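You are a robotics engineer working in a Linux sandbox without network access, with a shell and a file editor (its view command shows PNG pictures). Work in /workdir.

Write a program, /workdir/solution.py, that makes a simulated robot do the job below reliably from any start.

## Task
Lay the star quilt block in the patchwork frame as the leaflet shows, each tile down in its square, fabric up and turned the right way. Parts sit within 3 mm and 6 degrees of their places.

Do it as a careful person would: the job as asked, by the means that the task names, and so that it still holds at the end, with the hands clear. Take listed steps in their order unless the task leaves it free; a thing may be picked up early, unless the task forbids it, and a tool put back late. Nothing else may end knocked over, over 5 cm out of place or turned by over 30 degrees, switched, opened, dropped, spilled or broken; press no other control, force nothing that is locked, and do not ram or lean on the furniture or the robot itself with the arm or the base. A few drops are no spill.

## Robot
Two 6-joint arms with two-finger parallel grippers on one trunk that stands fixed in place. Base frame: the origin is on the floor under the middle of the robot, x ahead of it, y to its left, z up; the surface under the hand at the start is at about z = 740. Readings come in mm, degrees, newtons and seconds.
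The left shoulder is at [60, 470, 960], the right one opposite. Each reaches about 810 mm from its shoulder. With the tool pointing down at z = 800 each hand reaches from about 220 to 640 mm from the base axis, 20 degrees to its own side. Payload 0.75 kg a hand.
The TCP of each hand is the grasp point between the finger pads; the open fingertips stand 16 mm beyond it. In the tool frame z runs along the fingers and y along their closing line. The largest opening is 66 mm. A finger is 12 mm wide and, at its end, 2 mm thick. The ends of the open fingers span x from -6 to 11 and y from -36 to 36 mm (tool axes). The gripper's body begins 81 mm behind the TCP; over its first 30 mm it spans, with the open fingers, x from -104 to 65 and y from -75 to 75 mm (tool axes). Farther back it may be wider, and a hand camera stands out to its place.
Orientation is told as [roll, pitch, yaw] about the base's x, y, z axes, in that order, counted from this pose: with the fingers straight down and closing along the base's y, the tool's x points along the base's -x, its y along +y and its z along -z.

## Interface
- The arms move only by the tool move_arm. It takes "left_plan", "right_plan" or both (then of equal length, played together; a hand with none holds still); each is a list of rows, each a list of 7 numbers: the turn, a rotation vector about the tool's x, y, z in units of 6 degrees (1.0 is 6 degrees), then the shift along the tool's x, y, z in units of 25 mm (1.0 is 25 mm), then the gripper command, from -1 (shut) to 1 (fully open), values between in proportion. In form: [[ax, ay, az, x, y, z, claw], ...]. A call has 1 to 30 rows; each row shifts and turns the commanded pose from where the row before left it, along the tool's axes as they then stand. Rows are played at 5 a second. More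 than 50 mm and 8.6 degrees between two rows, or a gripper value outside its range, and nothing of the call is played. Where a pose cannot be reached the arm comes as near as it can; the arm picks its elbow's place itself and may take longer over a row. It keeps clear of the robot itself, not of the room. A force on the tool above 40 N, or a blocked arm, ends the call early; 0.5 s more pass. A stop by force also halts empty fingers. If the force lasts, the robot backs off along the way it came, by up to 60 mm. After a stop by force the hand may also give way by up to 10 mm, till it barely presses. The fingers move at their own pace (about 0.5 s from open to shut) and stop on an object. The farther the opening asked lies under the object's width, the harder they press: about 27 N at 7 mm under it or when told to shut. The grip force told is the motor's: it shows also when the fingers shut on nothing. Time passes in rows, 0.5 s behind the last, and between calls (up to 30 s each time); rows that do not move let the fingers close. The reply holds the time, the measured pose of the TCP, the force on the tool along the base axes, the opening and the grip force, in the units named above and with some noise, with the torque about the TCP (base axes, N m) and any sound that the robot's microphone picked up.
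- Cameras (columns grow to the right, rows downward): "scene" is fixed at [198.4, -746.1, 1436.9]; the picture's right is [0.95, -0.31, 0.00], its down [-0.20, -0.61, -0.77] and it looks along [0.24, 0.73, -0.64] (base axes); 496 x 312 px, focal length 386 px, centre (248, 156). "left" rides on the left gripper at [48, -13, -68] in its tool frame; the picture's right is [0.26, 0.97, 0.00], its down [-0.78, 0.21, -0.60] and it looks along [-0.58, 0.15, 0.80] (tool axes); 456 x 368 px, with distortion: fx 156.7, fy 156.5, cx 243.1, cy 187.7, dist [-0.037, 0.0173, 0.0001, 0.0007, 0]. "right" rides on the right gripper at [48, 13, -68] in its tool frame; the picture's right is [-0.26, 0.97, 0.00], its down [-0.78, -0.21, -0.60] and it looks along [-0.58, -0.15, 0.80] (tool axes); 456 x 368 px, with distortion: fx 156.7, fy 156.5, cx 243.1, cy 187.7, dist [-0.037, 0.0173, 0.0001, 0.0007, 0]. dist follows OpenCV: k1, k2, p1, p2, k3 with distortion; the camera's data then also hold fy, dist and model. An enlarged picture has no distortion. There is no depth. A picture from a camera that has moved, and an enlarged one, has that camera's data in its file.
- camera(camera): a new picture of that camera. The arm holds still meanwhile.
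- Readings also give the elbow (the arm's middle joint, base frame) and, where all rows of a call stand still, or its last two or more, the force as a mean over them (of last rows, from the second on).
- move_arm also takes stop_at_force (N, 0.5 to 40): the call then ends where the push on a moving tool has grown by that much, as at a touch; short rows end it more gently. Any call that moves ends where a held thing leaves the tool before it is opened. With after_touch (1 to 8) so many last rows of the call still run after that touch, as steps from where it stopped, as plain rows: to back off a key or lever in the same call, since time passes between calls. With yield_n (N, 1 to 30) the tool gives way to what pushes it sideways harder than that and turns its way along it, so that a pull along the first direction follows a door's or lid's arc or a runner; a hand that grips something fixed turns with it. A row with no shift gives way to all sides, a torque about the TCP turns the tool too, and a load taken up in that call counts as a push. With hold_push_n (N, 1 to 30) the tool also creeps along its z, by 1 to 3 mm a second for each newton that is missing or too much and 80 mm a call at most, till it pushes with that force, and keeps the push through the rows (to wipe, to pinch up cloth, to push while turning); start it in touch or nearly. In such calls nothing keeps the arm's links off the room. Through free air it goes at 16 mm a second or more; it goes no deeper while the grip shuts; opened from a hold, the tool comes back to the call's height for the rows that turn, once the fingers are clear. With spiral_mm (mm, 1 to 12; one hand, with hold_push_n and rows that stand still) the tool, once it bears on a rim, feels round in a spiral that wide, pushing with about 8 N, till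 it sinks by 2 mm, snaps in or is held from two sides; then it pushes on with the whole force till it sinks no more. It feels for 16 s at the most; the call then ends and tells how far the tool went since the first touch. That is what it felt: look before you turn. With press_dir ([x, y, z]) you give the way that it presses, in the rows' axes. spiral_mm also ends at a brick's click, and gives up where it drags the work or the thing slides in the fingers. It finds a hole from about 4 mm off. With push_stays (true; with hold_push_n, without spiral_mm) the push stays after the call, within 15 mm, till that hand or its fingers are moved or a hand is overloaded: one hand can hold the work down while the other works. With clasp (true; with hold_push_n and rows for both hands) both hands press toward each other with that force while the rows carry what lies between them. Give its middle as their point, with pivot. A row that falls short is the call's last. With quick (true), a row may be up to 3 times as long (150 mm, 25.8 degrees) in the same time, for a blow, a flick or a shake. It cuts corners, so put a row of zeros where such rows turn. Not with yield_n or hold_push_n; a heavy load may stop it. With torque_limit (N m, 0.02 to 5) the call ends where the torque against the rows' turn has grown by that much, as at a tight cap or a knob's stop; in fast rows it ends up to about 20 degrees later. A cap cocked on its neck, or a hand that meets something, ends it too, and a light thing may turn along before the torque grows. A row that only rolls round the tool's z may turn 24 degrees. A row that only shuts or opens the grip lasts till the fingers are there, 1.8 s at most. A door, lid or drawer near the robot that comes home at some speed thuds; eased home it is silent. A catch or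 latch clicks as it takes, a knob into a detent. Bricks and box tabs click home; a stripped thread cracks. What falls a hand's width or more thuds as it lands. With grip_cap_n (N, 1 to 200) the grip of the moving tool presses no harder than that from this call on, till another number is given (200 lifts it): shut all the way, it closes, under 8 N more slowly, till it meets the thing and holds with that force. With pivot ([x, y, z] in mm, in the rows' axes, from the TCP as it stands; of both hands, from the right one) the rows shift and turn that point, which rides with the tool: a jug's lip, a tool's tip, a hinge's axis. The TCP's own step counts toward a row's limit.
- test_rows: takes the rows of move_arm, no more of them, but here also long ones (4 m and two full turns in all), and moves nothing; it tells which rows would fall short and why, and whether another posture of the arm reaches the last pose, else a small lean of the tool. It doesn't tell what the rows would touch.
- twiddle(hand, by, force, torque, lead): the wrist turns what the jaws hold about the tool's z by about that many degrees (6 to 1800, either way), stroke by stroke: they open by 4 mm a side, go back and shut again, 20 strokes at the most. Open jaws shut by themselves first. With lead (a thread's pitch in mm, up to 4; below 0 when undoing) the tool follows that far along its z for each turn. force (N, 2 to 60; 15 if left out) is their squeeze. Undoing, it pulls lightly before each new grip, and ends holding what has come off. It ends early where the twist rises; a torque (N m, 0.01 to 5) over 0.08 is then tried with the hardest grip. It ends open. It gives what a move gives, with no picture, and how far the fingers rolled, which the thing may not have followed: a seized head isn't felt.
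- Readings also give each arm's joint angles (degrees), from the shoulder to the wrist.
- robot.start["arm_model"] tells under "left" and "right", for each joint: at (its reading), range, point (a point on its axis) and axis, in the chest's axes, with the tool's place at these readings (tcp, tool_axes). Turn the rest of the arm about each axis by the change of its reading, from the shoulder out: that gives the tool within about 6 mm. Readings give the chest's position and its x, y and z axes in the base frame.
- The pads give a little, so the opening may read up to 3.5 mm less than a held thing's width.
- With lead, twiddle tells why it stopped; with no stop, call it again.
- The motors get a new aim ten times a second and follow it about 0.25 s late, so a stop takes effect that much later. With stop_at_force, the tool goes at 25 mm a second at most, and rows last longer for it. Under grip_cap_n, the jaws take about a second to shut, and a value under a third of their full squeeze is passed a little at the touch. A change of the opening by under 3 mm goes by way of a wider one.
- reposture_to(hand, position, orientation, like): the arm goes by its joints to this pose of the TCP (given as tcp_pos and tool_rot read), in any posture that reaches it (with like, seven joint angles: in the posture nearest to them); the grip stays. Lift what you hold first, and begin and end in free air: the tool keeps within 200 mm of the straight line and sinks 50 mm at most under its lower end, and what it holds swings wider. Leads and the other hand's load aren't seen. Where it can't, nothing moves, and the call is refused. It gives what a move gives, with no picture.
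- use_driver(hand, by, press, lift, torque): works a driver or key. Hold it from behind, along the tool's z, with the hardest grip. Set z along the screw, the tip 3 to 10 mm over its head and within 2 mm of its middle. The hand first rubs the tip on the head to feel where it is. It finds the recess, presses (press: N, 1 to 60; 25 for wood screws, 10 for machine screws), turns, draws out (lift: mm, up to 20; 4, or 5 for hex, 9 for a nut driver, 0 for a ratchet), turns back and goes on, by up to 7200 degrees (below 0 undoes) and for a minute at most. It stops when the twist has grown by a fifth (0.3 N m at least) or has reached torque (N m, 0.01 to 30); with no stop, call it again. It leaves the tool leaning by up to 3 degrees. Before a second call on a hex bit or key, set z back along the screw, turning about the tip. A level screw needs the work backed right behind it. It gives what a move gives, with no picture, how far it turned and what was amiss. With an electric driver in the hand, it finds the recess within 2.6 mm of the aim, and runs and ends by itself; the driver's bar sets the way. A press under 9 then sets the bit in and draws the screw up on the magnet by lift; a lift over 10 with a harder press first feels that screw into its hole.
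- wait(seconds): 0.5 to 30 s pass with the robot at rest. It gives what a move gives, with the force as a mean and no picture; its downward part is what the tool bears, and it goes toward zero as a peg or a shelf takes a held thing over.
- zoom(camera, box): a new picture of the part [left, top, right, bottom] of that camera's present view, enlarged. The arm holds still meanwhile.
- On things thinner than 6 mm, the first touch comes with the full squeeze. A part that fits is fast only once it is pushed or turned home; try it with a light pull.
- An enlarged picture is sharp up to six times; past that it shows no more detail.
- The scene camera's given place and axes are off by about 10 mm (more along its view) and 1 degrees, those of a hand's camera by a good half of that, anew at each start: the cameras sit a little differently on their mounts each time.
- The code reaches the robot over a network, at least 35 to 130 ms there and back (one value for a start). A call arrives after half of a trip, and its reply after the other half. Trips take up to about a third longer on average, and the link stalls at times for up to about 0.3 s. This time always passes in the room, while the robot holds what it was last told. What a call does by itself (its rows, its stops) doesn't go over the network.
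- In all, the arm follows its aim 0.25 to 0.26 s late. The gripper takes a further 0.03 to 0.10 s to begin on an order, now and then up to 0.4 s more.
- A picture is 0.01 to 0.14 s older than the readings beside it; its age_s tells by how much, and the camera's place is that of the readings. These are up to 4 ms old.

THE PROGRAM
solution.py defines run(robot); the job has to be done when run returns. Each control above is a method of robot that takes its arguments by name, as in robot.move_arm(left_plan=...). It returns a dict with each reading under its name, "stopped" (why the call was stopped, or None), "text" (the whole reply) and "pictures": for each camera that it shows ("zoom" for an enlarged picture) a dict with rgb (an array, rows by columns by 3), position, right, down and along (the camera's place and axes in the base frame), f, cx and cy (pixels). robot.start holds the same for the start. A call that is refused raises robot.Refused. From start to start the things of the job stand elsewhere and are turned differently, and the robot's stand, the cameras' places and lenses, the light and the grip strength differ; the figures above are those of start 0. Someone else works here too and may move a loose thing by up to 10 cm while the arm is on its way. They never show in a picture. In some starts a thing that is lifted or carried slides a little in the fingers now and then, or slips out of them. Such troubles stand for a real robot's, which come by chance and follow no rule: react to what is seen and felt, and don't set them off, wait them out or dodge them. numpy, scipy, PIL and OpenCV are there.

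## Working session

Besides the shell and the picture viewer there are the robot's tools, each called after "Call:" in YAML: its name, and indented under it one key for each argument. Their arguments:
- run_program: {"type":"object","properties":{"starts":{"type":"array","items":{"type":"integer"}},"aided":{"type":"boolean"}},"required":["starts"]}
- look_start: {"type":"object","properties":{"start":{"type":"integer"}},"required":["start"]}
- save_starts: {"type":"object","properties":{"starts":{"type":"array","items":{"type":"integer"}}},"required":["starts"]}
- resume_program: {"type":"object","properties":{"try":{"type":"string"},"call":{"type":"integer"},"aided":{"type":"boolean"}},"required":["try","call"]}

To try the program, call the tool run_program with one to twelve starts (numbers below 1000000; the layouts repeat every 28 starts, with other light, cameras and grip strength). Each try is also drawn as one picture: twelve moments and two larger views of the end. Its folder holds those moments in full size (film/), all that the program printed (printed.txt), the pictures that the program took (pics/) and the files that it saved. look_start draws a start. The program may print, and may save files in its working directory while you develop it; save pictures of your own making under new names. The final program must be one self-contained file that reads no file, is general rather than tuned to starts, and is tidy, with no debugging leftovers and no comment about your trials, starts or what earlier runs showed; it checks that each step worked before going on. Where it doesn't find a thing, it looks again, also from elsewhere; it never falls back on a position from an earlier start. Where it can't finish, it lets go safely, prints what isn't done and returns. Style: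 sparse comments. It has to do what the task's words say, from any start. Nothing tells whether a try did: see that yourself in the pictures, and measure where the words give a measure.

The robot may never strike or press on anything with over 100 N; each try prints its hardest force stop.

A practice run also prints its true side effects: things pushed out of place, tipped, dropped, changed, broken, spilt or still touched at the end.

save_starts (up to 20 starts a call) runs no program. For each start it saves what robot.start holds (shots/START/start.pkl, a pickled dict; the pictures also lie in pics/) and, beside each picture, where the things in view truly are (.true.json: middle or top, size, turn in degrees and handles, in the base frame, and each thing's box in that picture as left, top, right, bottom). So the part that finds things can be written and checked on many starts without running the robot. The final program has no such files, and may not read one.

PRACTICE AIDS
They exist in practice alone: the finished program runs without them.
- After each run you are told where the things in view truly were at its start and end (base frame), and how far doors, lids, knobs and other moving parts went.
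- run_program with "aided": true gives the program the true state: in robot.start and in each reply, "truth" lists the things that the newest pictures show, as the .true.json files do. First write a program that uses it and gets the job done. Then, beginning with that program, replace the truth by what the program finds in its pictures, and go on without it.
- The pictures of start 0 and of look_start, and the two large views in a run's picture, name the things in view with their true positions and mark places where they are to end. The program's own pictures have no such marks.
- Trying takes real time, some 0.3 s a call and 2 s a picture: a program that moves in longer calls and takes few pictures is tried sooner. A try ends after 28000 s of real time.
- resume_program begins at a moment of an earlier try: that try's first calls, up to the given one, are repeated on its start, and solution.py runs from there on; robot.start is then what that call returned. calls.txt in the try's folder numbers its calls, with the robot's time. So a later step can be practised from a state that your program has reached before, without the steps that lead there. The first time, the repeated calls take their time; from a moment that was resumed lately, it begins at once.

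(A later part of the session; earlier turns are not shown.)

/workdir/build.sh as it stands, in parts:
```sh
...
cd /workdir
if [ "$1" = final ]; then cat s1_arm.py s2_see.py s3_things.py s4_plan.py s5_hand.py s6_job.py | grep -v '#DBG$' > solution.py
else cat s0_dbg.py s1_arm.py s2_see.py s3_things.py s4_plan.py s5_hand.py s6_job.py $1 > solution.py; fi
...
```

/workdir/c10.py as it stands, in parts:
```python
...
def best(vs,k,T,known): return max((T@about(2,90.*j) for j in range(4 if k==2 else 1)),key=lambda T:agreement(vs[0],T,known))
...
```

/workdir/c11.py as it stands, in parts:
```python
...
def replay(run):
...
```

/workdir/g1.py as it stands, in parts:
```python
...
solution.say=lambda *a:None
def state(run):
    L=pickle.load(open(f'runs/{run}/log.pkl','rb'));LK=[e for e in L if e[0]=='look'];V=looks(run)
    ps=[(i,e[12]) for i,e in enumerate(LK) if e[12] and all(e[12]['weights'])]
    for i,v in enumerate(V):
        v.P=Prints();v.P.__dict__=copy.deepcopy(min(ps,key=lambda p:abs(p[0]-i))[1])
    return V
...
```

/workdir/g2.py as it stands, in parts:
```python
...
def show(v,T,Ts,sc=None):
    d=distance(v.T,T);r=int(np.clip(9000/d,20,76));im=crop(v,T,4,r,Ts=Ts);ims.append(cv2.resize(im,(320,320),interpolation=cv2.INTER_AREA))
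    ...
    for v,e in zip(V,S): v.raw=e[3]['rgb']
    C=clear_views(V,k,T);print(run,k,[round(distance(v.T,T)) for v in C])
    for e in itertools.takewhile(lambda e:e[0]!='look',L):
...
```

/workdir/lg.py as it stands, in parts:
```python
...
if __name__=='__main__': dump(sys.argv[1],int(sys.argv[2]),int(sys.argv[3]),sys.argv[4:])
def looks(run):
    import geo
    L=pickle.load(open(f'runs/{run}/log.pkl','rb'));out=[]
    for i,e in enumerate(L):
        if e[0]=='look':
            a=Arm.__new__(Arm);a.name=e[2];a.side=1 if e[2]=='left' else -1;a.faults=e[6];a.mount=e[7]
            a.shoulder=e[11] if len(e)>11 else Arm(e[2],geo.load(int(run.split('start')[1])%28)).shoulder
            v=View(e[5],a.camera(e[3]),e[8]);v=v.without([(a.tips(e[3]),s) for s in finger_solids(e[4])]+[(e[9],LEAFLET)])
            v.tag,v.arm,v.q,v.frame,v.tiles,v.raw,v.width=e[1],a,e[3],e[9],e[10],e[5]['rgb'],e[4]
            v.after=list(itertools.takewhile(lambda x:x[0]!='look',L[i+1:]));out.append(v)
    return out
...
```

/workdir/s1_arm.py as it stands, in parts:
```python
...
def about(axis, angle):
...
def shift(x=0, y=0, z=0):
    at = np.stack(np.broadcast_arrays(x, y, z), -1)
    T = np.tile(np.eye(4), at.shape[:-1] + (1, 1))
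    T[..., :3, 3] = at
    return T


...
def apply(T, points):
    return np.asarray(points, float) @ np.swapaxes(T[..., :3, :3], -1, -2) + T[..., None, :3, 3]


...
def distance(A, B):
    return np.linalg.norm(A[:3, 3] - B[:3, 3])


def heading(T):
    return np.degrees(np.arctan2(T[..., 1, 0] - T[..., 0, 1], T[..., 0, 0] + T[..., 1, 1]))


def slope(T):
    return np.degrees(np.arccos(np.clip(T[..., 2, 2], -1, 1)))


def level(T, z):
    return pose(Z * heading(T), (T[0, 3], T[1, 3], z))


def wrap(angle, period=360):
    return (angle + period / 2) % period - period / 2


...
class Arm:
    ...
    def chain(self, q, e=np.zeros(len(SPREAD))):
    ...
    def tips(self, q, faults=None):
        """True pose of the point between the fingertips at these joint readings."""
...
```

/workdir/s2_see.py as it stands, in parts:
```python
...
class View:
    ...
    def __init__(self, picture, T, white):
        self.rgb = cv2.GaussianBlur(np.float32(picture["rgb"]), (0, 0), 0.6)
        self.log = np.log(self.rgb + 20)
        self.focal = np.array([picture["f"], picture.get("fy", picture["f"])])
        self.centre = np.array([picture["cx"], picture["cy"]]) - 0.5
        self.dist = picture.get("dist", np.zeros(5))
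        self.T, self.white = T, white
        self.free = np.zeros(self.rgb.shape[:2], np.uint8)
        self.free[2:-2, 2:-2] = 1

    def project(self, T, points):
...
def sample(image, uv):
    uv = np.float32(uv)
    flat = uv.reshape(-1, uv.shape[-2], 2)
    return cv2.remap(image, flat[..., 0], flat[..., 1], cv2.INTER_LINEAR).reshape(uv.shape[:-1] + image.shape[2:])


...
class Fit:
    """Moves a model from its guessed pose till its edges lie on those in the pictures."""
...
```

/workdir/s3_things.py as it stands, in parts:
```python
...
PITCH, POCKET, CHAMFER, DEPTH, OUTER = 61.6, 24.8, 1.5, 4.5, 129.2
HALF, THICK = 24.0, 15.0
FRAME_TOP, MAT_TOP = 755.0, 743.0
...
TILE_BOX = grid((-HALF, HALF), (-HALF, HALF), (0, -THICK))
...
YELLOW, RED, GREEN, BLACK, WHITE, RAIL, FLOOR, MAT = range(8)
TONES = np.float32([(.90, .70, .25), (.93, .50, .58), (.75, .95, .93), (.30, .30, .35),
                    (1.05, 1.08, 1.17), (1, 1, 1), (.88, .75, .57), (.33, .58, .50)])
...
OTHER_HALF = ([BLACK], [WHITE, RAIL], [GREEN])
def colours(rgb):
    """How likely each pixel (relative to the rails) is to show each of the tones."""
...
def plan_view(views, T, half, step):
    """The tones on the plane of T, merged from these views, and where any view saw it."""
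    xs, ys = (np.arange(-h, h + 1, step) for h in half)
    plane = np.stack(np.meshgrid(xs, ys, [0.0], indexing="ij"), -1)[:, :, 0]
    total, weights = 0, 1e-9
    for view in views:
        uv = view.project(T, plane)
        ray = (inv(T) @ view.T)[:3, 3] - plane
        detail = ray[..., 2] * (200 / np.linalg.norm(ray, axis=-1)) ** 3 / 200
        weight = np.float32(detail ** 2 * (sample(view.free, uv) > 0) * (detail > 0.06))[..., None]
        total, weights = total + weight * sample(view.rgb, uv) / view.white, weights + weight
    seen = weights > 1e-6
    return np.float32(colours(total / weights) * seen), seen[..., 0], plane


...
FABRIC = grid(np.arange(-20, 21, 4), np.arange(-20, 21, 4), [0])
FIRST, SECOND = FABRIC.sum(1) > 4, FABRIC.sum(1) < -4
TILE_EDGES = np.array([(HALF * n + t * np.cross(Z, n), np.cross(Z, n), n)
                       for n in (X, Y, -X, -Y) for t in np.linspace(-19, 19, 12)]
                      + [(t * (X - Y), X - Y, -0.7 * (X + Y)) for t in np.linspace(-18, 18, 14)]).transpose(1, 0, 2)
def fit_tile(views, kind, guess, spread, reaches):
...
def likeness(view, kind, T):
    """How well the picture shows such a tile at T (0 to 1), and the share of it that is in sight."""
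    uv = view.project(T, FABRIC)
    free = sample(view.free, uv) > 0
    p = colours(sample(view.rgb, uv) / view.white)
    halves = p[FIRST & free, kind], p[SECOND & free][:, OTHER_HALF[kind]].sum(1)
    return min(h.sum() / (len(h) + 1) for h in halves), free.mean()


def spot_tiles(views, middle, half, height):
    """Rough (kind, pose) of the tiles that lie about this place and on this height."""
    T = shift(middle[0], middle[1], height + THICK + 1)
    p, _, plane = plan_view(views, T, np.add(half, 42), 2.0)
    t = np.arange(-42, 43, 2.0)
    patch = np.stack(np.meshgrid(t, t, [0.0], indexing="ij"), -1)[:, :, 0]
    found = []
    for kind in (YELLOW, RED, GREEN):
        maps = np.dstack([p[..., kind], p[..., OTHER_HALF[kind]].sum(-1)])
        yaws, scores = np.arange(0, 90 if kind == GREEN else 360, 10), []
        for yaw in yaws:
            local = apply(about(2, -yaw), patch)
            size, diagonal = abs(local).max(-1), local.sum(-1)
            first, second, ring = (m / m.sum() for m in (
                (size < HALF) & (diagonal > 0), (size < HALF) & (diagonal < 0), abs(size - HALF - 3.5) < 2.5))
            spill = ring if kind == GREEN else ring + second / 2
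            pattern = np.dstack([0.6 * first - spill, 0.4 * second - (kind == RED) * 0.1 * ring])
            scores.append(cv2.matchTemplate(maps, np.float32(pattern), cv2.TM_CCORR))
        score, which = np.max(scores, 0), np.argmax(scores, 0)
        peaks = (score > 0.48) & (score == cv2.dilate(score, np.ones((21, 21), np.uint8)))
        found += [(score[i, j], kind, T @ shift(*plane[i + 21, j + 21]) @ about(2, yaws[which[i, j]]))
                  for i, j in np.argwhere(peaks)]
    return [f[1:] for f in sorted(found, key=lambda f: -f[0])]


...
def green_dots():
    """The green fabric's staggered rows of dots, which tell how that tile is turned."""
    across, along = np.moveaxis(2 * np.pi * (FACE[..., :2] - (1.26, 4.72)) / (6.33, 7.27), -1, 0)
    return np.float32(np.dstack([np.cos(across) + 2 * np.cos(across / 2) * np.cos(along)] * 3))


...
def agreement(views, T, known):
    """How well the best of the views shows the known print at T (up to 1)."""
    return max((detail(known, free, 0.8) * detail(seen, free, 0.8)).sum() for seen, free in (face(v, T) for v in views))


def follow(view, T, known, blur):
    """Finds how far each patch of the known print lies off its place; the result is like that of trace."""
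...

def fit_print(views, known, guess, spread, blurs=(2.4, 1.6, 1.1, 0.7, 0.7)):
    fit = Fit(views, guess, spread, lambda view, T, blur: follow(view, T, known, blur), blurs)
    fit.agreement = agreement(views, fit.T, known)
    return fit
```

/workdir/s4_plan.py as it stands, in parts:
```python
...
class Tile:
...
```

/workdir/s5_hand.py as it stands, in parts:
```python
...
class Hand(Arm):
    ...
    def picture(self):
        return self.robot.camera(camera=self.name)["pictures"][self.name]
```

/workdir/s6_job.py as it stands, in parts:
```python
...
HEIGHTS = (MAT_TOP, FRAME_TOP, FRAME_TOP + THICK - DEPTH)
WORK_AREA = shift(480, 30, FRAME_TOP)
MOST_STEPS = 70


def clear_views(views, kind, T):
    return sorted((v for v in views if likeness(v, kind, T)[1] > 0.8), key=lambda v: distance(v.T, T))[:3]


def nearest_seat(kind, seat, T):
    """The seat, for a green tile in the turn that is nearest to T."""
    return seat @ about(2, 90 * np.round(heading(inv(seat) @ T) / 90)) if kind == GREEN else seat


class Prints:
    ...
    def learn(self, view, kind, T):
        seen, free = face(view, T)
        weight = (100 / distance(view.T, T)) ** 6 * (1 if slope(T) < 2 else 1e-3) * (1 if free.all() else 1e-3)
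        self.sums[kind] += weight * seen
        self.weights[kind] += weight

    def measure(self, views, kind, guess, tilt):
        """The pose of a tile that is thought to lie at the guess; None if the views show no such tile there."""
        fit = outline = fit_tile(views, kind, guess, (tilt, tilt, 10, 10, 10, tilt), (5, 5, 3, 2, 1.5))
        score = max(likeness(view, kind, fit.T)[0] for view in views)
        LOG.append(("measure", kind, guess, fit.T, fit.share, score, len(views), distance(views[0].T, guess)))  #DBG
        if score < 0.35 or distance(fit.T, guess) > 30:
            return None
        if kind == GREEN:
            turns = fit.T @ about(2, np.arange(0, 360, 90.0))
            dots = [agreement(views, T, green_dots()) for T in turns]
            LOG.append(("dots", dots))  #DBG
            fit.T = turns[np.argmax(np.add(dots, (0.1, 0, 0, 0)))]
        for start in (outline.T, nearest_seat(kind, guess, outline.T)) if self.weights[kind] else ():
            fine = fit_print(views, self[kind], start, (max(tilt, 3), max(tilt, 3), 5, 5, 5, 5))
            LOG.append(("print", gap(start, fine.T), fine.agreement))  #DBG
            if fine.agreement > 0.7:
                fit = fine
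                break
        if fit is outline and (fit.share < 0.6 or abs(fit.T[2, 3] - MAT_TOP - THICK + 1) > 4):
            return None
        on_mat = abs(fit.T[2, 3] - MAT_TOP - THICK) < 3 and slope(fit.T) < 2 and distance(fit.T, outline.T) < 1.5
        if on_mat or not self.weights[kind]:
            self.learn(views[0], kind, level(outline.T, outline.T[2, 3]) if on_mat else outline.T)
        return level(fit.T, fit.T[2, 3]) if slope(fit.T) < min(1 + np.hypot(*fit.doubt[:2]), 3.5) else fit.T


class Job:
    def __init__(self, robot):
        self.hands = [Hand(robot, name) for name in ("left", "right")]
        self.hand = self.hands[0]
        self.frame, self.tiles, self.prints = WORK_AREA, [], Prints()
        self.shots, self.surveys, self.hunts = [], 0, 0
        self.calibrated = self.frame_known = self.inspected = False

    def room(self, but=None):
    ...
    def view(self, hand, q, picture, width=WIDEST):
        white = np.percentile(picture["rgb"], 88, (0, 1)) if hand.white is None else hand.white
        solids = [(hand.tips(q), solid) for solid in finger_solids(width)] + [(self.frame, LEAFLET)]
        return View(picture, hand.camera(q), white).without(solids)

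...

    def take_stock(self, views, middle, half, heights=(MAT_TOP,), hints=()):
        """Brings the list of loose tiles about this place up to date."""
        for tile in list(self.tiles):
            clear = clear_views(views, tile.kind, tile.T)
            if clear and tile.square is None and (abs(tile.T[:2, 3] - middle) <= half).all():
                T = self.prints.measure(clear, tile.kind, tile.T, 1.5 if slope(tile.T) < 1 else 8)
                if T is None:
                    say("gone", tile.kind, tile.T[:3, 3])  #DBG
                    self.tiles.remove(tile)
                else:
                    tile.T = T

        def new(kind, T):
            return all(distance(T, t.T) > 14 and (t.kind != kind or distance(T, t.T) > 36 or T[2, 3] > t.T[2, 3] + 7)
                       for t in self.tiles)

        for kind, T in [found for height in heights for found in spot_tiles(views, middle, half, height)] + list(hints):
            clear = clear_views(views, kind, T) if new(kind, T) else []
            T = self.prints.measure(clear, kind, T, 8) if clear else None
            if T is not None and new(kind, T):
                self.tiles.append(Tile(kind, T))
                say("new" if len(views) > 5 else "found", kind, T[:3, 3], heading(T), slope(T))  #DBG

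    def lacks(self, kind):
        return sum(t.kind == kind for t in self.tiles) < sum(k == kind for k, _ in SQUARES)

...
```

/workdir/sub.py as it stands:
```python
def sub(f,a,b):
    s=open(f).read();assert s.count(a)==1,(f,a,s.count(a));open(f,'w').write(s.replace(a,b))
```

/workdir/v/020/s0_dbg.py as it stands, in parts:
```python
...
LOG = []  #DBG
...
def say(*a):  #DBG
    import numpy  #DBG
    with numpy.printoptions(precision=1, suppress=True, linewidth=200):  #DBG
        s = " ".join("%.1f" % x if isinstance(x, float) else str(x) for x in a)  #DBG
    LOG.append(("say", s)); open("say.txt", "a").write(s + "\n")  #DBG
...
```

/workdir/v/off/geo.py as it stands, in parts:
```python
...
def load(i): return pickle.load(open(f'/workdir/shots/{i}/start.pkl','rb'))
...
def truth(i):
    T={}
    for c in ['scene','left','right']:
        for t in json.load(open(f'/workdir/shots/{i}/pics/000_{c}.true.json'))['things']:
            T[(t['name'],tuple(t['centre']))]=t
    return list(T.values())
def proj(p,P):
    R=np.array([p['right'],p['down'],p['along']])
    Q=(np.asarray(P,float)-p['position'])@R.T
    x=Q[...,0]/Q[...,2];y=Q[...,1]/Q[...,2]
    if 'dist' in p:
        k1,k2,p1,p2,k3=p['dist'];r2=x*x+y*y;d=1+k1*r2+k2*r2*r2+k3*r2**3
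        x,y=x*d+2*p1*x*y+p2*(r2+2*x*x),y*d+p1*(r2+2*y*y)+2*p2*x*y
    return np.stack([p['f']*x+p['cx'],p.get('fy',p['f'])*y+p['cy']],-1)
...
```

View /workdir/v/f1.png

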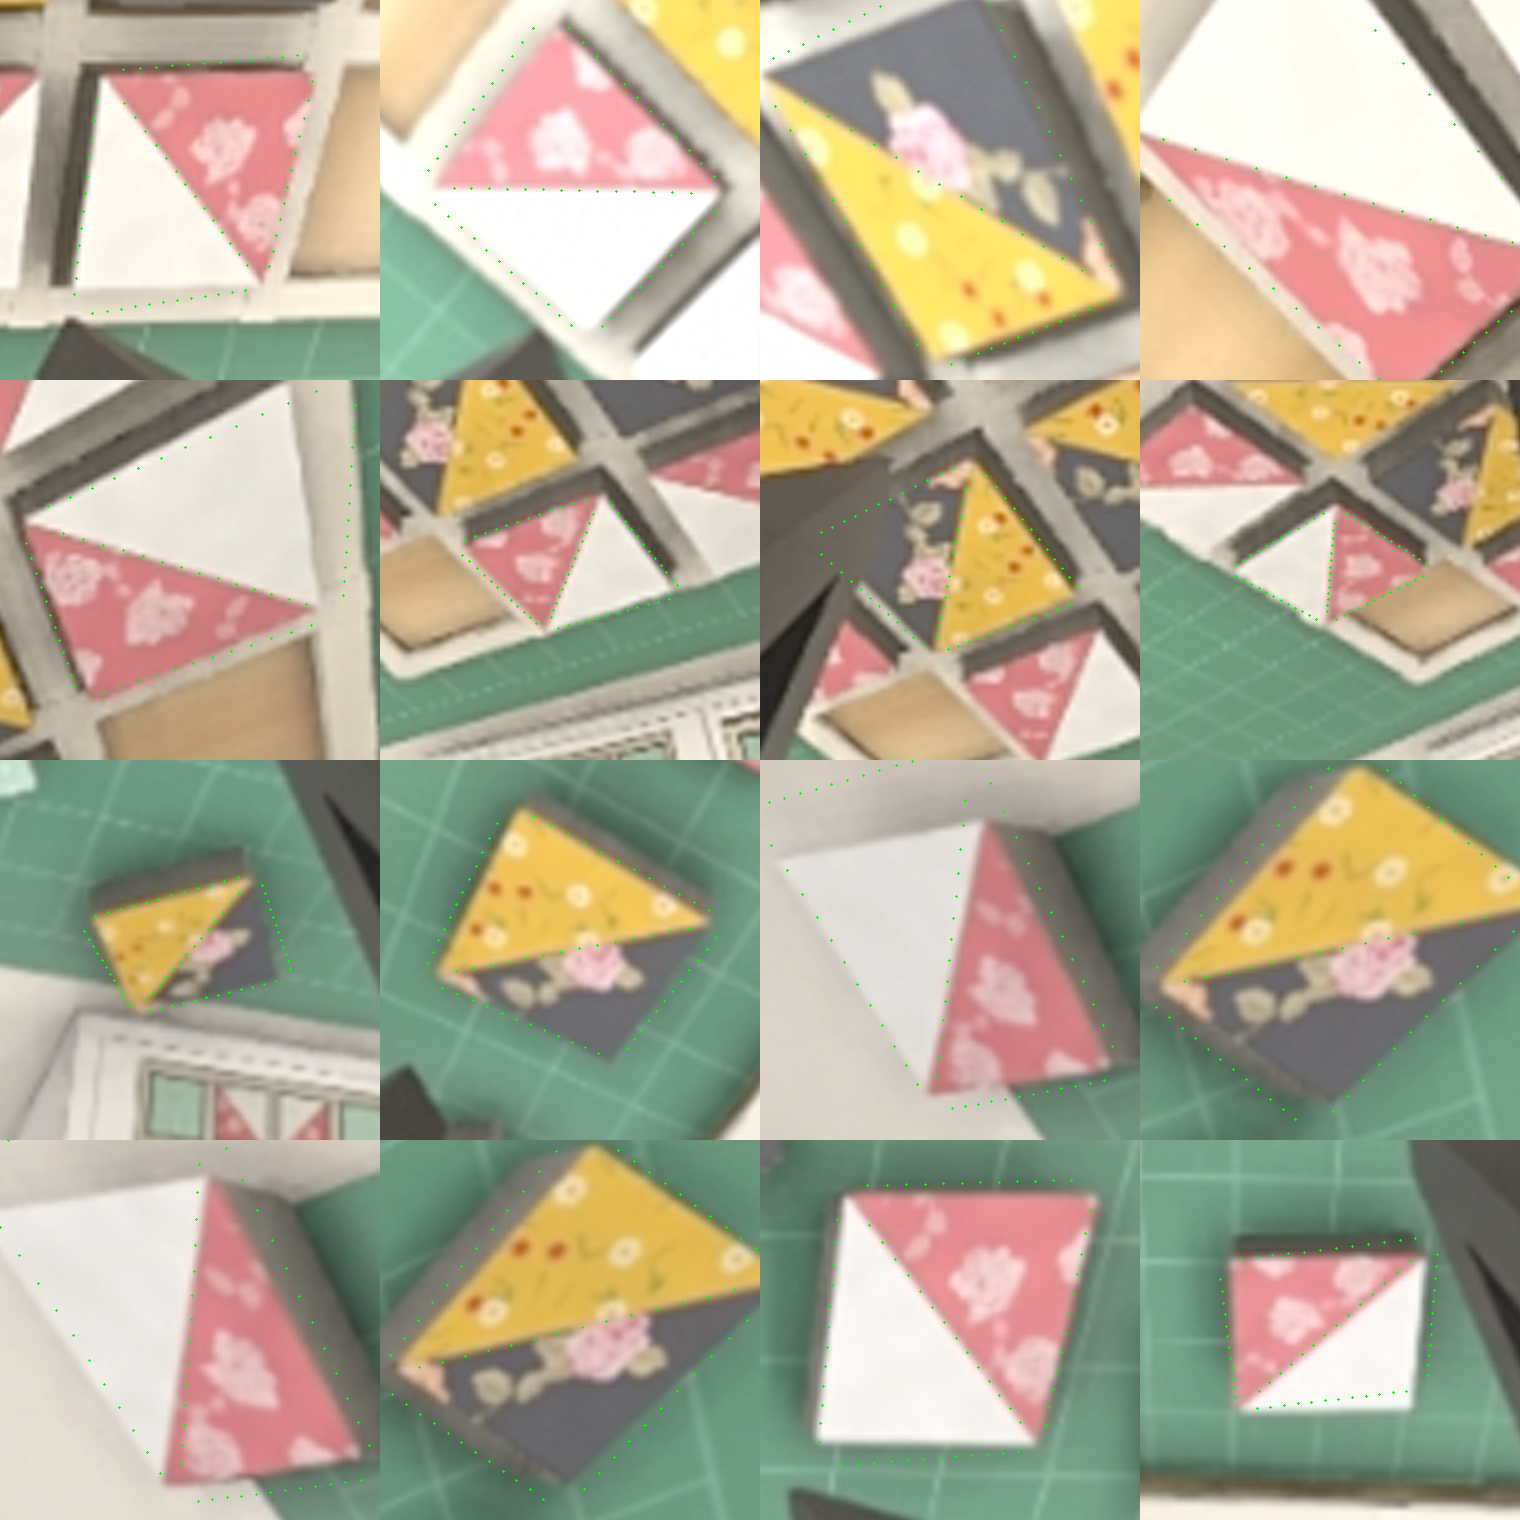

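```bash
cd /workdir && sed -i 's/    C=clear_views(V,k,T);/    U=T;C=clear_views(V,k,T);/' g2.py && OMP_NUM_THREADS=1 python3 g2.py
```

```text
021_start58 2 [319, 390]
021_start70 2 [330, 587]
   meas 2 [ 379.33 -333.84  759.  ] [ 380.81 -330.38  762.33] share 0.79 like 0.78 n2
021_start73 0 [193, 219, 243]
   meas 0 [ 577.53 -169.19  759.  ] [ 578.8  -170.33  757.18] share 0.57 like 0.74 n3
021_start73 0 [246, 306, 307]
   meas 0 [ 679.53 -169.19  759.  ] [ 682.27 -171.16  756.72] share 0.69 like 0.74 n3
021_start60 93 hunt d166 like 0.73 ['z759>762 sl4 sh0.42', 'z771>770 sl2 sh0.38', 'z782>779 sl1 sh0.15']
021_start60 94 hunt d175 like 0.85 ['z759>759 sl12 sh0.60', 'z782>777 sl7 sh0.29']
021_start60 95 pick d104 like 0.66 ['z759>752 sl3 sh0.54', 'z759>756 sl2 sh0.19']
021_start60 96 hunt d165 like 0.66 ['z759>763 sl1 sh0.54', 'z771>764 sl6 sh0.60', 'z782>774 sl2 sh0.38']
021_start60 97 hunt d180 like 0.77 ['z759>759 sl2 sh0.56', 'z771>766 sl9 sh0.48', 'z782>777 sl5 sh0.42']
021_start60 99 hunt d185 like 0.49 []
021_start60 138 hunt d171 like 0.71 ['z759>762 sl4 sh0.32', 'z771>769 sl1 sh0.29', 'z782>783 sl2 sh0.46']
021_start60 142 hunt d186 like 0.31 []
021_start73 186 frame_view d146 like 0.46 []
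021_start73 189 pick d106 like 0.55 ['z760>761 sl9 sh0.21', 'z759>763 sl7 sh0.44']
021_start73 190 hunt d171 like 0.65 ['z759>764 sl3 sh0.42', 'z771>774 sl4 sh0.54', 'z782>776 sl3 sh0.46']
021_start73 191 hunt d182 like 0.68 ['z759>763 sl4 sh0.64', 'z771>771 sl2 sh0.58', 'z782>779 sl6 sh0.59']
021_start73 193 hunt d195 like 0.32 []
021_start73 194 hunt d222 like 0.71 ['z759>760 sl4 sh0.29', 'z771>771 sl3 sh0.46', 'z782>778 sl7 sh0.42']
021_start73 234 hunt d196 like 0.68 ['z759>758 sl4 sh0.26', 'z771>771 sl3 sh0.42', 'z782>779 sl3 sh0.44']
```

View /workdir/v/f1.png

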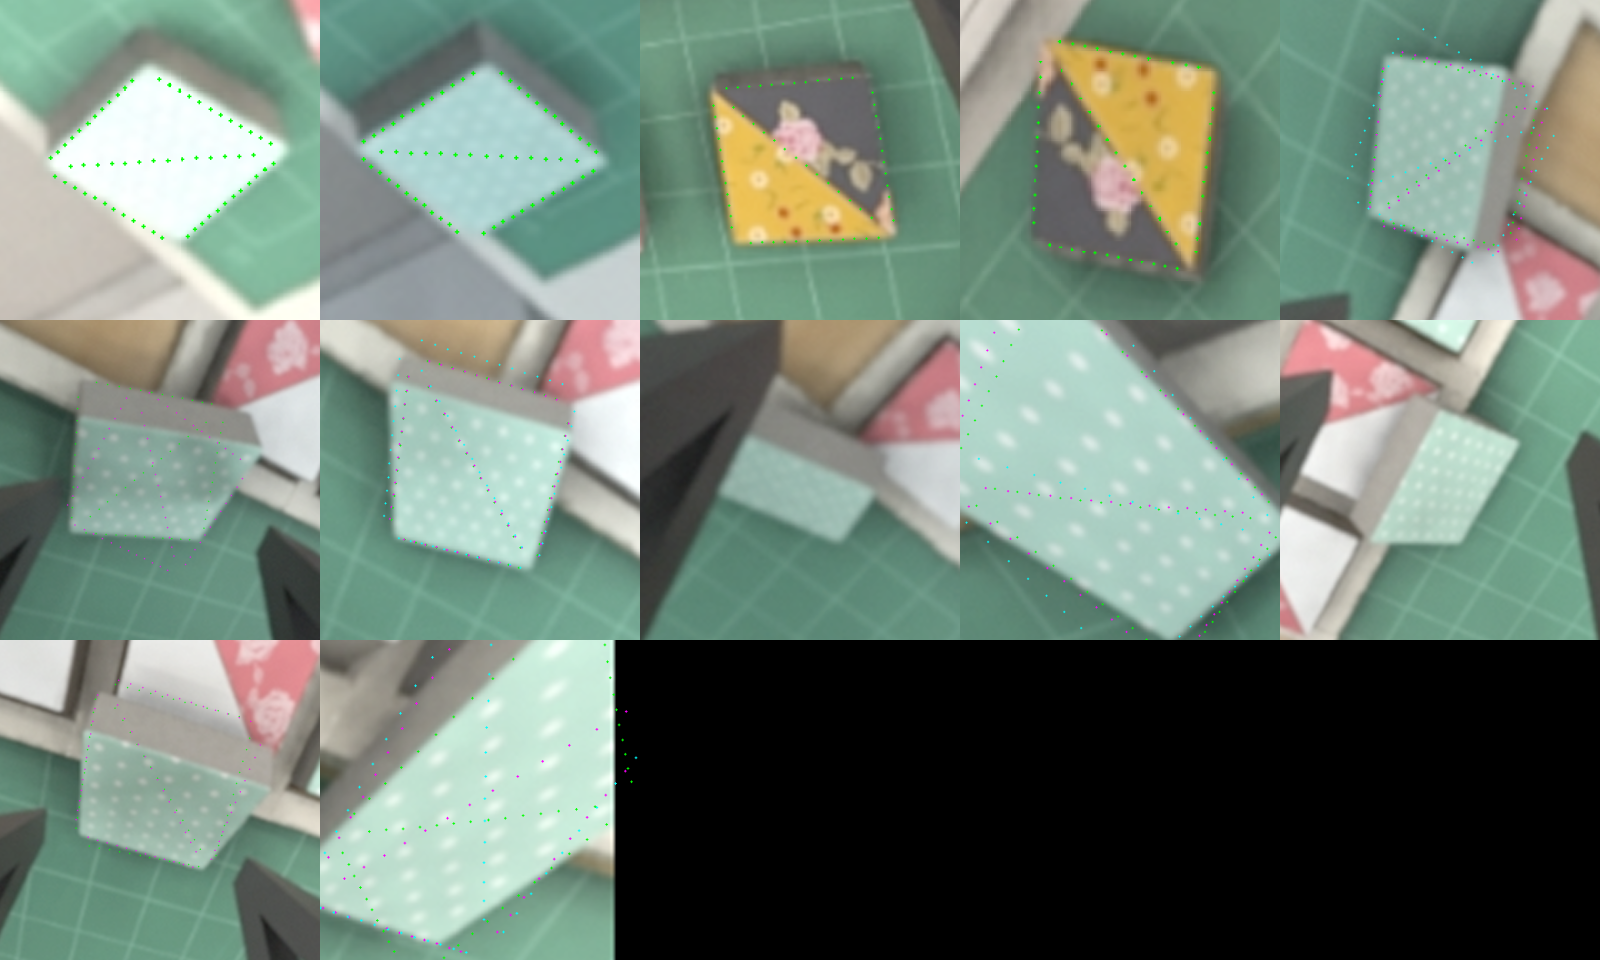

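```bash
cd /workdir && cat > g3.py <<'E'
from g1 import *
V=state('021_start58');T=shift(283,-324,757)@about(2,-167.);ims=[]
for i,v in enumerate(V):
    l=likeness(v,2,T)
    if l[1]>.5 and distance(v.T,T)<260:
        c=np.median(sample(v.rgb,v.project(T,FABRIC)),0);print(i,v.tag,v.arm.name,'d%.0f'%distance(v.T,T),np.round(l,2).tolist(),c,v.white,np.round(c/v.white,2).tolist())
        if len(ims)<6 and v.tag=='hunt': ims.append(v.raw)
ims+=[ims[0]*0]*(-len(ims)%3)
cv2.imwrite('v/f1.png',np.vstack([np.hstack(ims[i:i+3]) for i in range(0,len(ims),3)])[...,::-1])
E
OMP_NUM_THREADS=1 python3 g3.py
```

```text
65 pick right d124 [0.57, 0.73] [189.07 232.91 209.04] [254.76 254.62 249.46] [0.7400000095367432, 0.9100000262260437, 0.8399999737739563]
77 hunt right d256 [0.12, 1.0] [240.76 254.28 254.12] [254.76 254.62 249.46] [0.949999988079071, 1.0, 1.0199999809265137]
78 hunt right d220 [0.25, 0.6] [227.09 253.85 249.88] [254.76 254.62 249.46] [0.8899999856948853, 1.0, 1.0]
84 hunt right d196 [0.27, 1.0] [227.55 254.38 250.14] [254.76 254.62 249.46] [0.8899999856948853, 1.0, 1.0]
107 hunt right d217 [0.12, 1.0] [240.61 254.57 254.6 ] [254.76 254.62 249.46] [0.9399999976158142, 1.0, 1.0199999809265137]
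114 hunt right d191 [0.14, 1.0] [238.8  254.52 254.31] [254.76 254.62 249.46] [0.9399999976158142, 1.0, 1.0199999809265137]
123 pick right d250 [0.08, 0.6] [243.78 254.06 253.91] [254.76 254.62 249.46] [0.9599999785423279, 1.0, 1.0199999809265137]
163 hunt right d166 [0.26, 1.0] [227.11 254.22 250.47] [254.76 254.62 249.46] [0.8899999856948853, 1.0, 1.0]
```

View /workdir/v/f1.png

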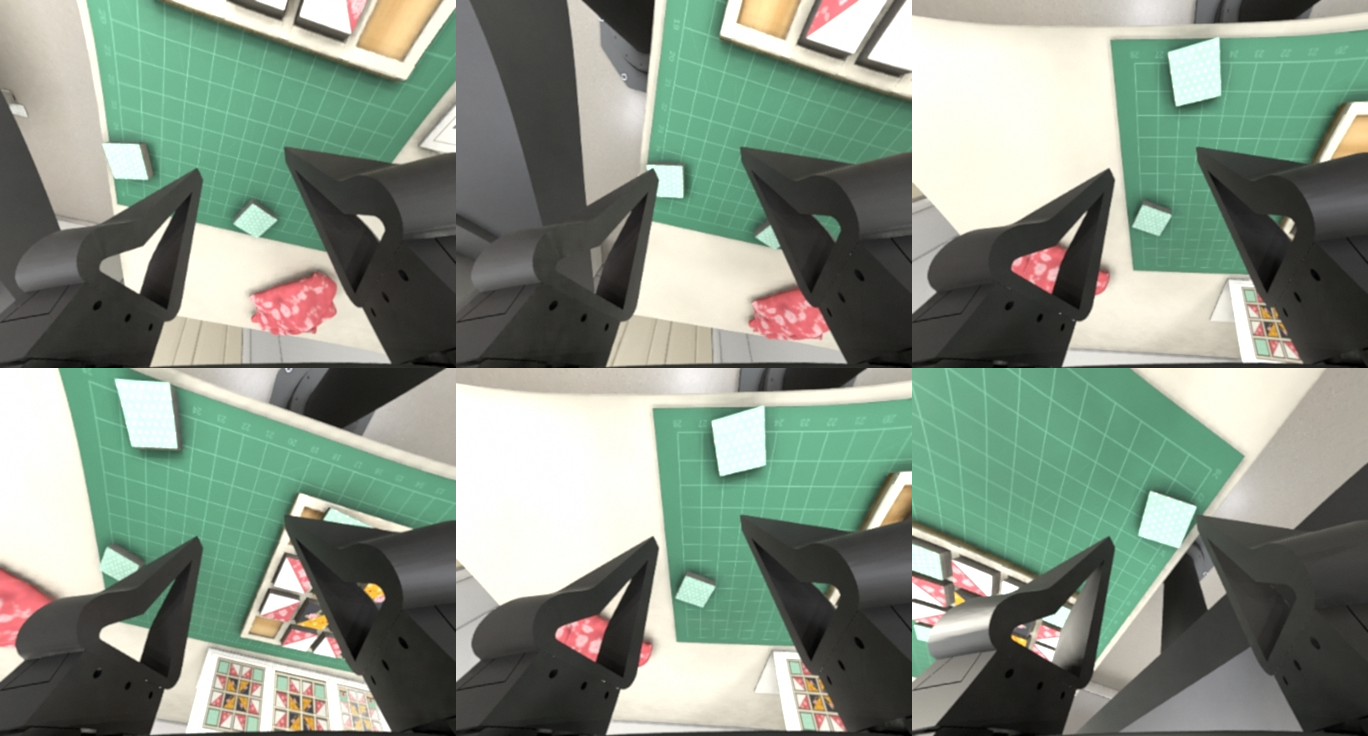

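```bash
cd /workdir && cat > g4.py <<'E'
from lg import *
import geo,glob
for run in sorted(glob.glob('runs/02[01]_*')):
    L=pickle.load(open(run+'/log.pkl','rb'));w={}
    for e in L:
        if e[0]=='look': w[e[2]]=e[8]
    print(run[-2:],np.int32(w['left']),np.int32(w['right']),end=' | ')
print()
R=[]
for s in range(28):
    st=geo.load(s)
    for c in('left','right'):
        p=st['pictures'][c];best=[]
        for t in geo.truth(s):
            if t['name'][0]=='g':
                uv=geo.proj(p,np.array([*t['centre'][:2],757.]))
                if 8<uv[0]<448 and 8<uv[1]<360:
                    x,y=np.int32(uv);px=p['rgb'][y-8:y+9,x-8:x+9].reshape(-1,3);best.append(px[np.argsort(px.sum(1))[-40]])
        if best: R.append(max(best,key=lambda b:int(b.astype(int).sum())))
R=np.array(R);print(R[np.argsort(-R[:,1].astype(int))].tolist())
E
python3 g4.py
```

```text
36 [138 186 194] [201 187 159] | 37 [203 201 180] [190 187 171] | 42 [165 165 147] [141 132 114] | 45 [173 166 152] [185 170 155] | 47 [200 195 172] [174 172 154] | 49 [174 165 150] [179 177 166] | 51 [212 204 185] [241 232 213] | 53 [176 164 141] [201 195 175] | 58 [236 223 195] [254 254 249] | 60 [197 198 185] [186 190 178] | 70 [215 219 213] [195 206 204] | 73 [230 227 210] [246 235 214] | 
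[[207, 255, 254], [220, 255, 242], [207, 241, 239], [191, 240, 224], [199, 238, 214], [202, 235, 212], [178, 233, 222], [194, 227, 197], [184, 226, 209], [194, 225, 199], [195, 225, 196], [185, 221, 201], [183, 221, 194], [189, 221, 197], [185, 218, 188], [182, 216, 188], [181, 216, 201], [179, 215, 193], [178, 214, 194], [181, 213, 189], [179, 213, 195], [175, 213, 192], [161, 213, 208], [175, 213, 189], [161, 212, 198], [184, 212, 190], [187, 210, 179], [173, 209, 194], [174, 208, 193], [173, 207, 177], [169, 207, 190], [158, 200, 181], [214, 200, 184], [167, 198, 170], [153, 197, 182], [158, 197, 184], [156, 194, 178], [146, 193, 177], [157, 193, 170], [159, 192, 169], [155, 192, 180], [192, 189, 177], [147, 188, 174], [189, 187, 167], [152, 187, 175], [161, 185, 154], [148, 183, 165], [152, 182, 160], [146, 175, 157], [154, 174, 148], [169, 165, 152], [136, 160, 136], [124, 159, 144], [157, 154, 138], [121, 148, 151], [130, 145, 130]]
```

```bash
cd /workdir && cat > p2.py <<'E'
from sub import sub
sub('s2_see.py','''        self.T, self.white = T, white
''','''        self.T, self.tint = T, self.rgb / np.float32(white)
        # What is overexposed but still lacks red is the green fabric.
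        self.tint[(self.rgb[..., 1] > 248) & (self.tint[..., 0] < 0.97 * self.tint[..., 1])] = TONES[GREEN]
''')
sub('s3_things.py','sample(view.rgb, uv) / view.white, weights','sample(view.tint, uv), weights')
sub('s3_things.py','colours(sample(view.rgb, uv) / view.white)','colours(sample(view.tint, uv))')
sub('s3_things.py','''def spot_tiles(''','''def tumble(view, kind, guess):
    """The pose near the guess, however steep, in which a tile best covers its colours in the picture."""
    p = colours(view.tint)
    own, other = np.float32(p[..., kind] * view.free), np.float32(p[..., OTHER_HALF[kind]].sum(-1) * view.free)
    points, _, outward = TILE_EDGES[:, :48]
    sight = (guess - view.T)[:3, 3] / distance(guess, view.T)
    rng, best = np.random.default_rng(0), guess[None]
    for size in np.geomspace(1, 0.05, 12):
        roll, pitch, yaw, x, y, far = (size * rng.normal(size=(400, 6)) * (20, 20, 12, 6, 6, 10)).T
        poses = (shift(*np.outer(sight, far)) @ best[rng.integers(len(best), size=400)] @ shift(x, y)
                 @ about(0, roll) @ about(1, pitch) @ about(2, yaw))
        inside, around = view.project(poses, 1.1 * FABRIC), view.project(poses, points + 2 * outward)
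        lowest = apply(poses, TILE_BOX)[..., 2].min(1)
        score = (sample(own, inside[:, FIRST]).mean(1) + sample(other, inside[:, SECOND]).mean(1)
                 - sample(own, around).mean(1) - sample(own, inside[:, SECOND]).mean(1) * (kind != GREEN)
                 - abs(lowest - np.clip(lowest, MAT_TOP - 3, FRAME_TOP + THICK - DEPTH)) / 30)
        best = poses[np.argsort(-score)[:20]]
    return best[0]


def spot_tiles(''')
sub('s3_things.py','''def fit_print(views, known, guess, spread, blurs=(2.4, 1.6, 1.1, 0.7, 0.7)):
    fit = Fit(views, guess, spread, lambda view, T, blur: follow(view, T, known, blur), blurs)
''','''def fit_print(views, known, guess, spread):
    for _ in range(5):
        fit = Fit(views, guess, spread, lambda view, T, blur: follow(view, T, known, blur), (2.4, 1.6, 1.1, 0.7, 0.7))
        if distance(fit.T, guess) < 1.5:
            break
        guess = fit.T
''')
s=open('s6_job.py').read()
a=s.index('    def measure(self');b=s.index('class Job')
s=s[:a]+'''    def outline(self, views, kind, guess, tilt):
        """A fit of the tile's edges; a green tile is given the turn that its dots show."""
        fit = fit_tile(views, kind, guess, (tilt, tilt, 10, 10, 10, tilt), (5, 5, 3, 2, 1.5))
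        if kind == GREEN:
            turns = fit.T @ about(2, np.arange(0, 360, 90.0))
            fit.T = turns[np.argmax(np.add([agreement(views, T, green_dots()) for T in turns], (0.1, 0, 0, 0)))]
        return fit

    def starts(self, views, kind, guess):
        yield self.outline(views, kind, guess, 8).T
        yield guess
        steep = tumble(views[0], kind, guess)
        yield self.outline(views, kind, steep, 12).T
        yield steep

    def measure(self, views, kind, guess):
        """The pose of a tile that is thought to lie at the guess; None if the views show no such tile there."""
        if max(likeness(view, kind, guess)[0] for view in views) < 0.25:
            return None
        flat = self.outline(views, kind, level(guess, MAT_TOP + THICK - 1), 2)
        on_mat = (flat.share > (0.45 if distance(views[0].T, guess) > 150 else 0.7) and slope(flat.T) < 7
                  and abs(flat.T[2, 3] - MAT_TOP - THICK + 1) < 4
                  and max(likeness(view, kind, flat.T)[0] for view in views) > 0.35)
        fit = flat if on_mat else None
        starts = itertools.chain([flat.T] * int(on_mat), self.starts(views, kind, guess))
        for n, start in enumerate(starts if self.weights[kind] else ()):
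            fine = fit_print(views, self[kind], start, (5, 5, 5, 10, 10, 10))
            LOG.append(("print", n, start, fine.T, fine.agreement, kind, flat.share, distance(views[0].T, guess)))  #DBG
            if fine.agreement > SURE[kind]:
                fit = fine
                break
        if fit is None or distance(fit.T, guess) > 45:
            return None
        T = level(fit.T, fit.T[2, 3]) if slope(fit.T) < min(1 + np.hypot(*fit.doubt[:2]), 3.5) else fit.T
        if on_mat and (distance(T, flat.T) < 1.5 and slope(T) < 2 or not self.weights[kind]):
            self.learn(views[0], kind, level(flat.T, flat.T[2, 3]) if slope(T) < 2 else flat.T)
        return T


'''+s[b:]
s=s.replace('MOST_STEPS = 70\n','''# How well a print must agree, by kind; the green one is faint.
SURE = (0.87, 0.87, 0.7)
MOST_STEPS = 70
''')
a=s.index('    def take_stock(');b=s.index('    def lacks(')
s=s[:a]+'''    def take_stock(self, views, middle, half, heights=(MAT_TOP,), hints=()):
        """Brings the list of loose tiles about this place up to date."""

        def apart(kind, T, but=None):
            return all(t is but or distance(T, t.T) > (36 if t.kind == kind and abs((T - t.T)[2, 3]) < 7 else 14)
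                       for t in self.tiles)

        for tile in list(self.tiles):
            clear = clear_views(views, tile.kind, tile.T)
            if clear and tile.square is None and (abs(tile.T[:2, 3] - middle) <= half).all():
                T = self.prints.measure(clear, tile.kind, tile.T)
                if T is not None and apart(tile.kind, T, tile):
                    tile.T = T
                else:
                    say("gone", tile.kind, tile.T[:3, 3])  #DBG
                    self.tiles.remove(tile)
        for kind, T in [found for height in heights for found in spot_tiles(views, middle, half, height)] + list(hints):
            clear = clear_views(views, kind, T)
            if clear and not any(t.kind == kind and in_line(clear[0], t.T, T) for t in self.tiles):
                T = self.prints.measure(clear, kind, T)
                if T is not None and apart(kind, T):
                    self.tiles.append(Tile(kind, T))
                    say("new" if len(views) > 5 else "found", kind, T[:3, 3], heading(T), slope(T))  #DBG

'''+s[b:]
s=s.replace('''def nearest_seat(''','''def in_line(view, A, B):
    a, b = (A - view.T)[:3, 3], (B - view.T)[:3, 3]
    return np.linalg.norm(np.cross(a, b)) < 7 * np.linalg.norm(b)


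def nearest_seat(''')
open('s6_job.py','w').write(s)
E
python3 p2.py; ./build.sh; cat > g5.py <<'E'
# survey bench
from c11 import *
for run in sys.argv[1:]:
    J,L,V=replay(run);t=time.time();LOG.clear();J.take_stock(V,J.frame[:2,3],(260,460))
    tr=geo.truth(int(run.split('start')[1])%28);D=[];off=J.frame[:2,3]-(np.round((J.frame[:2,3]-(482,-30))/50)*50+(482,-30))
    for x in J.tiles:
        u=min(tr,key=lambda u:np.linalg.norm(u['centre'][:2]-x.T[:2,3]));D.append((np.linalg.norm(u['centre'][:2]+off-x.T[:2,3]),abs(wrap(heading(x.T)-u['yaw']-(0,180,-90)[x.kind])),abs(slope(x.T)-u['tilt']),abs(x.T[2,3]-757)))
    P=[e for e in LOG if e[0]=='print']
    print(run,np.bincount([x.kind for x in J.tiles]),'%.1fs'%(time.time()-t),'max err',np.max(D,0),'prints',np.bincount([e[1] for e in P]))
E
R=$(ls runs | grep '^02[01]_'); (OMP_NUM_THREADS=1 python3 g5.py $(echo $R | cut -d' ' -f1-6) > o1.txt 2>&1 & OMP_NUM_THREADS=1 python3 g5.py $(echo $R | cut -d' ' -f7-) > o2.txt 2>&1; wait); cat o1.txt o2.txt
```

```text
020_start36 [4 8 4] 5.5s max err [5.77 1.24 0.   1.39] prints [13  1  1  1  1]
020_start37 [4 8 4] 6.7s max err [4.08 0.73 0.   3.11] prints [14  1  1  1]
020_start42 [4 8 4] 5.6s max err [5.85 0.88 0.   1.73] prints [13  1  1  1  1]
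020_start45 [4 8 4] 5.7s max err [2.08 1.31 2.21 0.61] prints [13  1  1  1  1]
020_start47 [4 8 4] 5.3s max err [2.79 1.11 2.31 1.22] prints [13]
020_start49 [4 8 4] 5.9s max err [3.01 0.5  0.   1.85] prints [15  3  3  3  1]
020_start51 [4 8 4] 6.2s max err [6.8  1.24 0.   2.35] prints [14  1  1  1]
020_start53 [4 8 4] 7.7s max err [5.55 1.86 1.31 2.79] prints [14  2  2  2  1]
021_start58 [4 8 3] 6.3s max err [3.11 1.48 0.58 2.76] prints [13  1  1  1]
021_start60 [4 8 4] 4.6s max err [5.04 1.6  0.   1.37] prints [13]
021_start70 [4 8 4] 5.5s max err [4.84 0.98 0.   1.54] prints [13  1  1  1  1]
021_start73 [4 8 4] 7.0s max err [3.83 0.69 1.95 1.86] prints [13  1  1  1  1]
```

```bash
cd /workdir && cat > g6.py <<'E'
# hunt bench: every hunt view, loose tiles unknown
from g1 import *
import time,geo
for run in sys.argv[1:]:
    V=state(run);seen=[];t0=time.time();n=0
    class R: start=geo.load(int(run.split('start')[1])%28)
    J=Job(R);last=-9
    for i,v in enumerate(V):
        if v.tag!='hunt': continue
        last=last+1 if V[i-1].tag=='hunt' else 0
        if last>7 and i%4: continue
        n+=1;J.frame,J.prints=v.frame,v.P;J.tiles=[]
        for k,T,sq,seat in v.tiles:
            if sq is not None: t=Tile(k,T);t.square=sq;J.tiles.append(t)
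        m=len(J.tiles);c=v.T[:3,3]+v.T[:3,2]*(757-v.T[2,3])/v.T[2,2];LOG.clear()
        J.take_stock([v],v.arm.tips(v.q)[:2,3],(160,160),HEIGHTS)
        for t in J.tiles[m:]:
            for s in seen:
                if s[0]==t.kind and distance(s[1][0],t.T)<15: s[1].append(t.T);s[2].append(i);break
            else: seen.append([t.kind,[t.T],[i]])
    print(run,n,'views %.1f s each'%((time.time()-t0)/n))
    for k,Ts,ii in seen:
        Ts=np.array(Ts);print('  ',k,Ts[:,:3,3].mean(0).round(),'sd',Ts[:,:3,3].std(0).max().round(1),'slope %.0f..%.0f'%(slope(Ts).min(),slope(Ts).max()),'n',len(ii),ii[:3])
E
(OMP_NUM_THREADS=1 python3 g6.py 021_start58 021_start60 > o1.txt 2>&1 & OMP_NUM_THREADS=1 python3 g6.py 021_start73 021_start70 > o2.txt 2>&1; wait); cat o1.txt o2.txt
```

```text
Shell command timed out.
Tool interaction exceeded 880.0 seconds.
```

```bash

```

```text
(no output)
```

```bash
cd /workdir; pkill -f g6.py; cat o1.txt o2.txt; free -m; uptime
```

```text
               total        used        free      shared  buff/cache   available
Mem:            3984         277        3804          13          54        3707
Swap:              0           0           0
 00:23:32 up  6:56,  0 users,  load average: 2.08, 3.76, 2.64
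```

```bash
cd /workdir && python3 - <<'E'
from sub import sub
sub('lg.py','def looks(run):','def looks(run,keep=lambda i,tag:True):')
sub('lg.py',"""        if e[0]=='look':
            a=Arm""","""        if e[0]=='look' and not keep(len(out),e[1]): out.append(type('V',(),dict(tag=e[1],skip=True))())
        elif e[0]=='look':
            a=Arm""")
sub('g1.py','def state(run):','def state(run,keep=lambda i,tag:True):')
sub('g1.py','V=looks(run)','V=looks(run,keep)')
sub('g6.py','V=state(run)',"V=state(run,lambda i,tag:tag=='hunt' and (i<100 or i%2==0))")
sub('g6.py',"if v.tag!='hunt': continue","if hasattr(v,'skip'): continue")
sub('g6.py',"ii[:3])","ii[:3],flush=True)")
E
for r in 58 60; do OMP_NUM_THREADS=1 timeout 250 python3 g6.py 021_start$r; done
```

```text
021_start58 41 views 2.2 s each
   0 [ 435. -125.  771.] sd 0.0 slope 0..0 n 1 [6]
   1 [ 417. -212.  755.] sd 2.1 slope 0..0 n 2 [18, 42]
   0 [412. -72. 771.] sd 0.0 slope 0..0 n 1 [18]
   1 [416.  73. 771.] sd 0.0 slope 16..16 n 1 [30]
   0 [479. -41. 757.] sd 2.1 slope 0..0 n 2 [30, 54]
   2 [403. 245. 756.] sd 0.7 slope 0..0 n 2 [30, 88]
   1 [ 369. -312.  752.] sd 0.0 slope 0..0 n 1 [42]
   1 [ 374. -167.  753.] sd 0.0 slope 4..4 n 1 [42]
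   1 [503.  24. 777.] sd 0.0 slope 20..20 n 1 [54]
   2 [564. 162. 756.] sd 0.6 slope 0..0 n 2 [67, 81]
   1 [346. -79. 770.] sd 0.0 slope 0..0 n 1 [68]
   2 [ 286. -324.  758.] sd 1.2 slope 0..0 n 4 [77, 84, 134]
   2 [ 476. -372.  754.] sd 2.3 slope 0..0 n 4 [77, 80, 84]
   0 [428. -71. 757.] sd 3.0 slope 0..0 n 3 [79, 128, 156]
   0 [450.   7. 757.] sd 1.8 slope 0..0 n 3 [81, 88, 100]
   2 [ 340. -105.  775.] sd 0.3 slope 15..15 n 2 [99, 102]
   0 [399. -21. 757.] sd 0.4 slope 0..0 n 2 [104, 128]
   2 [530.  51. 757.] sd 0.0 slope 0..0 n 1 [130]
   1 [349.  21. 757.] sd 0.0 slope 0..0 n 1 [142]
021_start60 29 views 2.0 s each
   1 [ 453. -218.  756.] sd 0.0 slope 0..0 n 1 [7]
   1 [ 376. -251.  758.] sd 0.2 slope 0..0 n 2 [7, 31]
   0 [432. -88. 770.] sd 0.0 slope 0..0 n 1 [7]
   1 [ 453. -297.  760.] sd 2.9 slope 0..0 n 2 [7, 31]
   0 [504.  30. 776.] sd 0.0 slope 9..9 n 1 [19]
   1 [317. 127. 758.] sd 0.7 slope 0..0 n 2 [19, 56]
   1 [ 487. -221.  758.] sd 0.0 slope 0..0 n 1 [31]
   2 [ 534. -298.  758.] sd 0.0 slope 0..0 n 1 [44]
   1 [ 532. -195.  757.] sd 0.0 slope 0..0 n 1 [44]
   2 [450. 246. 758.] sd 0.0 slope 0..0 n 1 [56]
   1 [523.  91. 769.] sd 0.0 slope 0..0 n 1 [56]
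   1 [395. -72. 770.] sd 0.0 slope 0..0 n 1 [68]
   0 [449. -18. 758.] sd 0.0 slope 0..0 n 1 [68]
   2 [ 441. -187.  764.] sd 0.0 slope 17..17 n 1 [80]
   0 [478. -64. 757.] sd 2.6 slope 0..0 n 3 [80, 124, 144]
   2 [546. 114. 767.] sd 0.4 slope 40..40 n 4 [93, 94, 96]
   1 [591.   9. 757.] sd 0.0 slope 0..0 n 1 [94]
```

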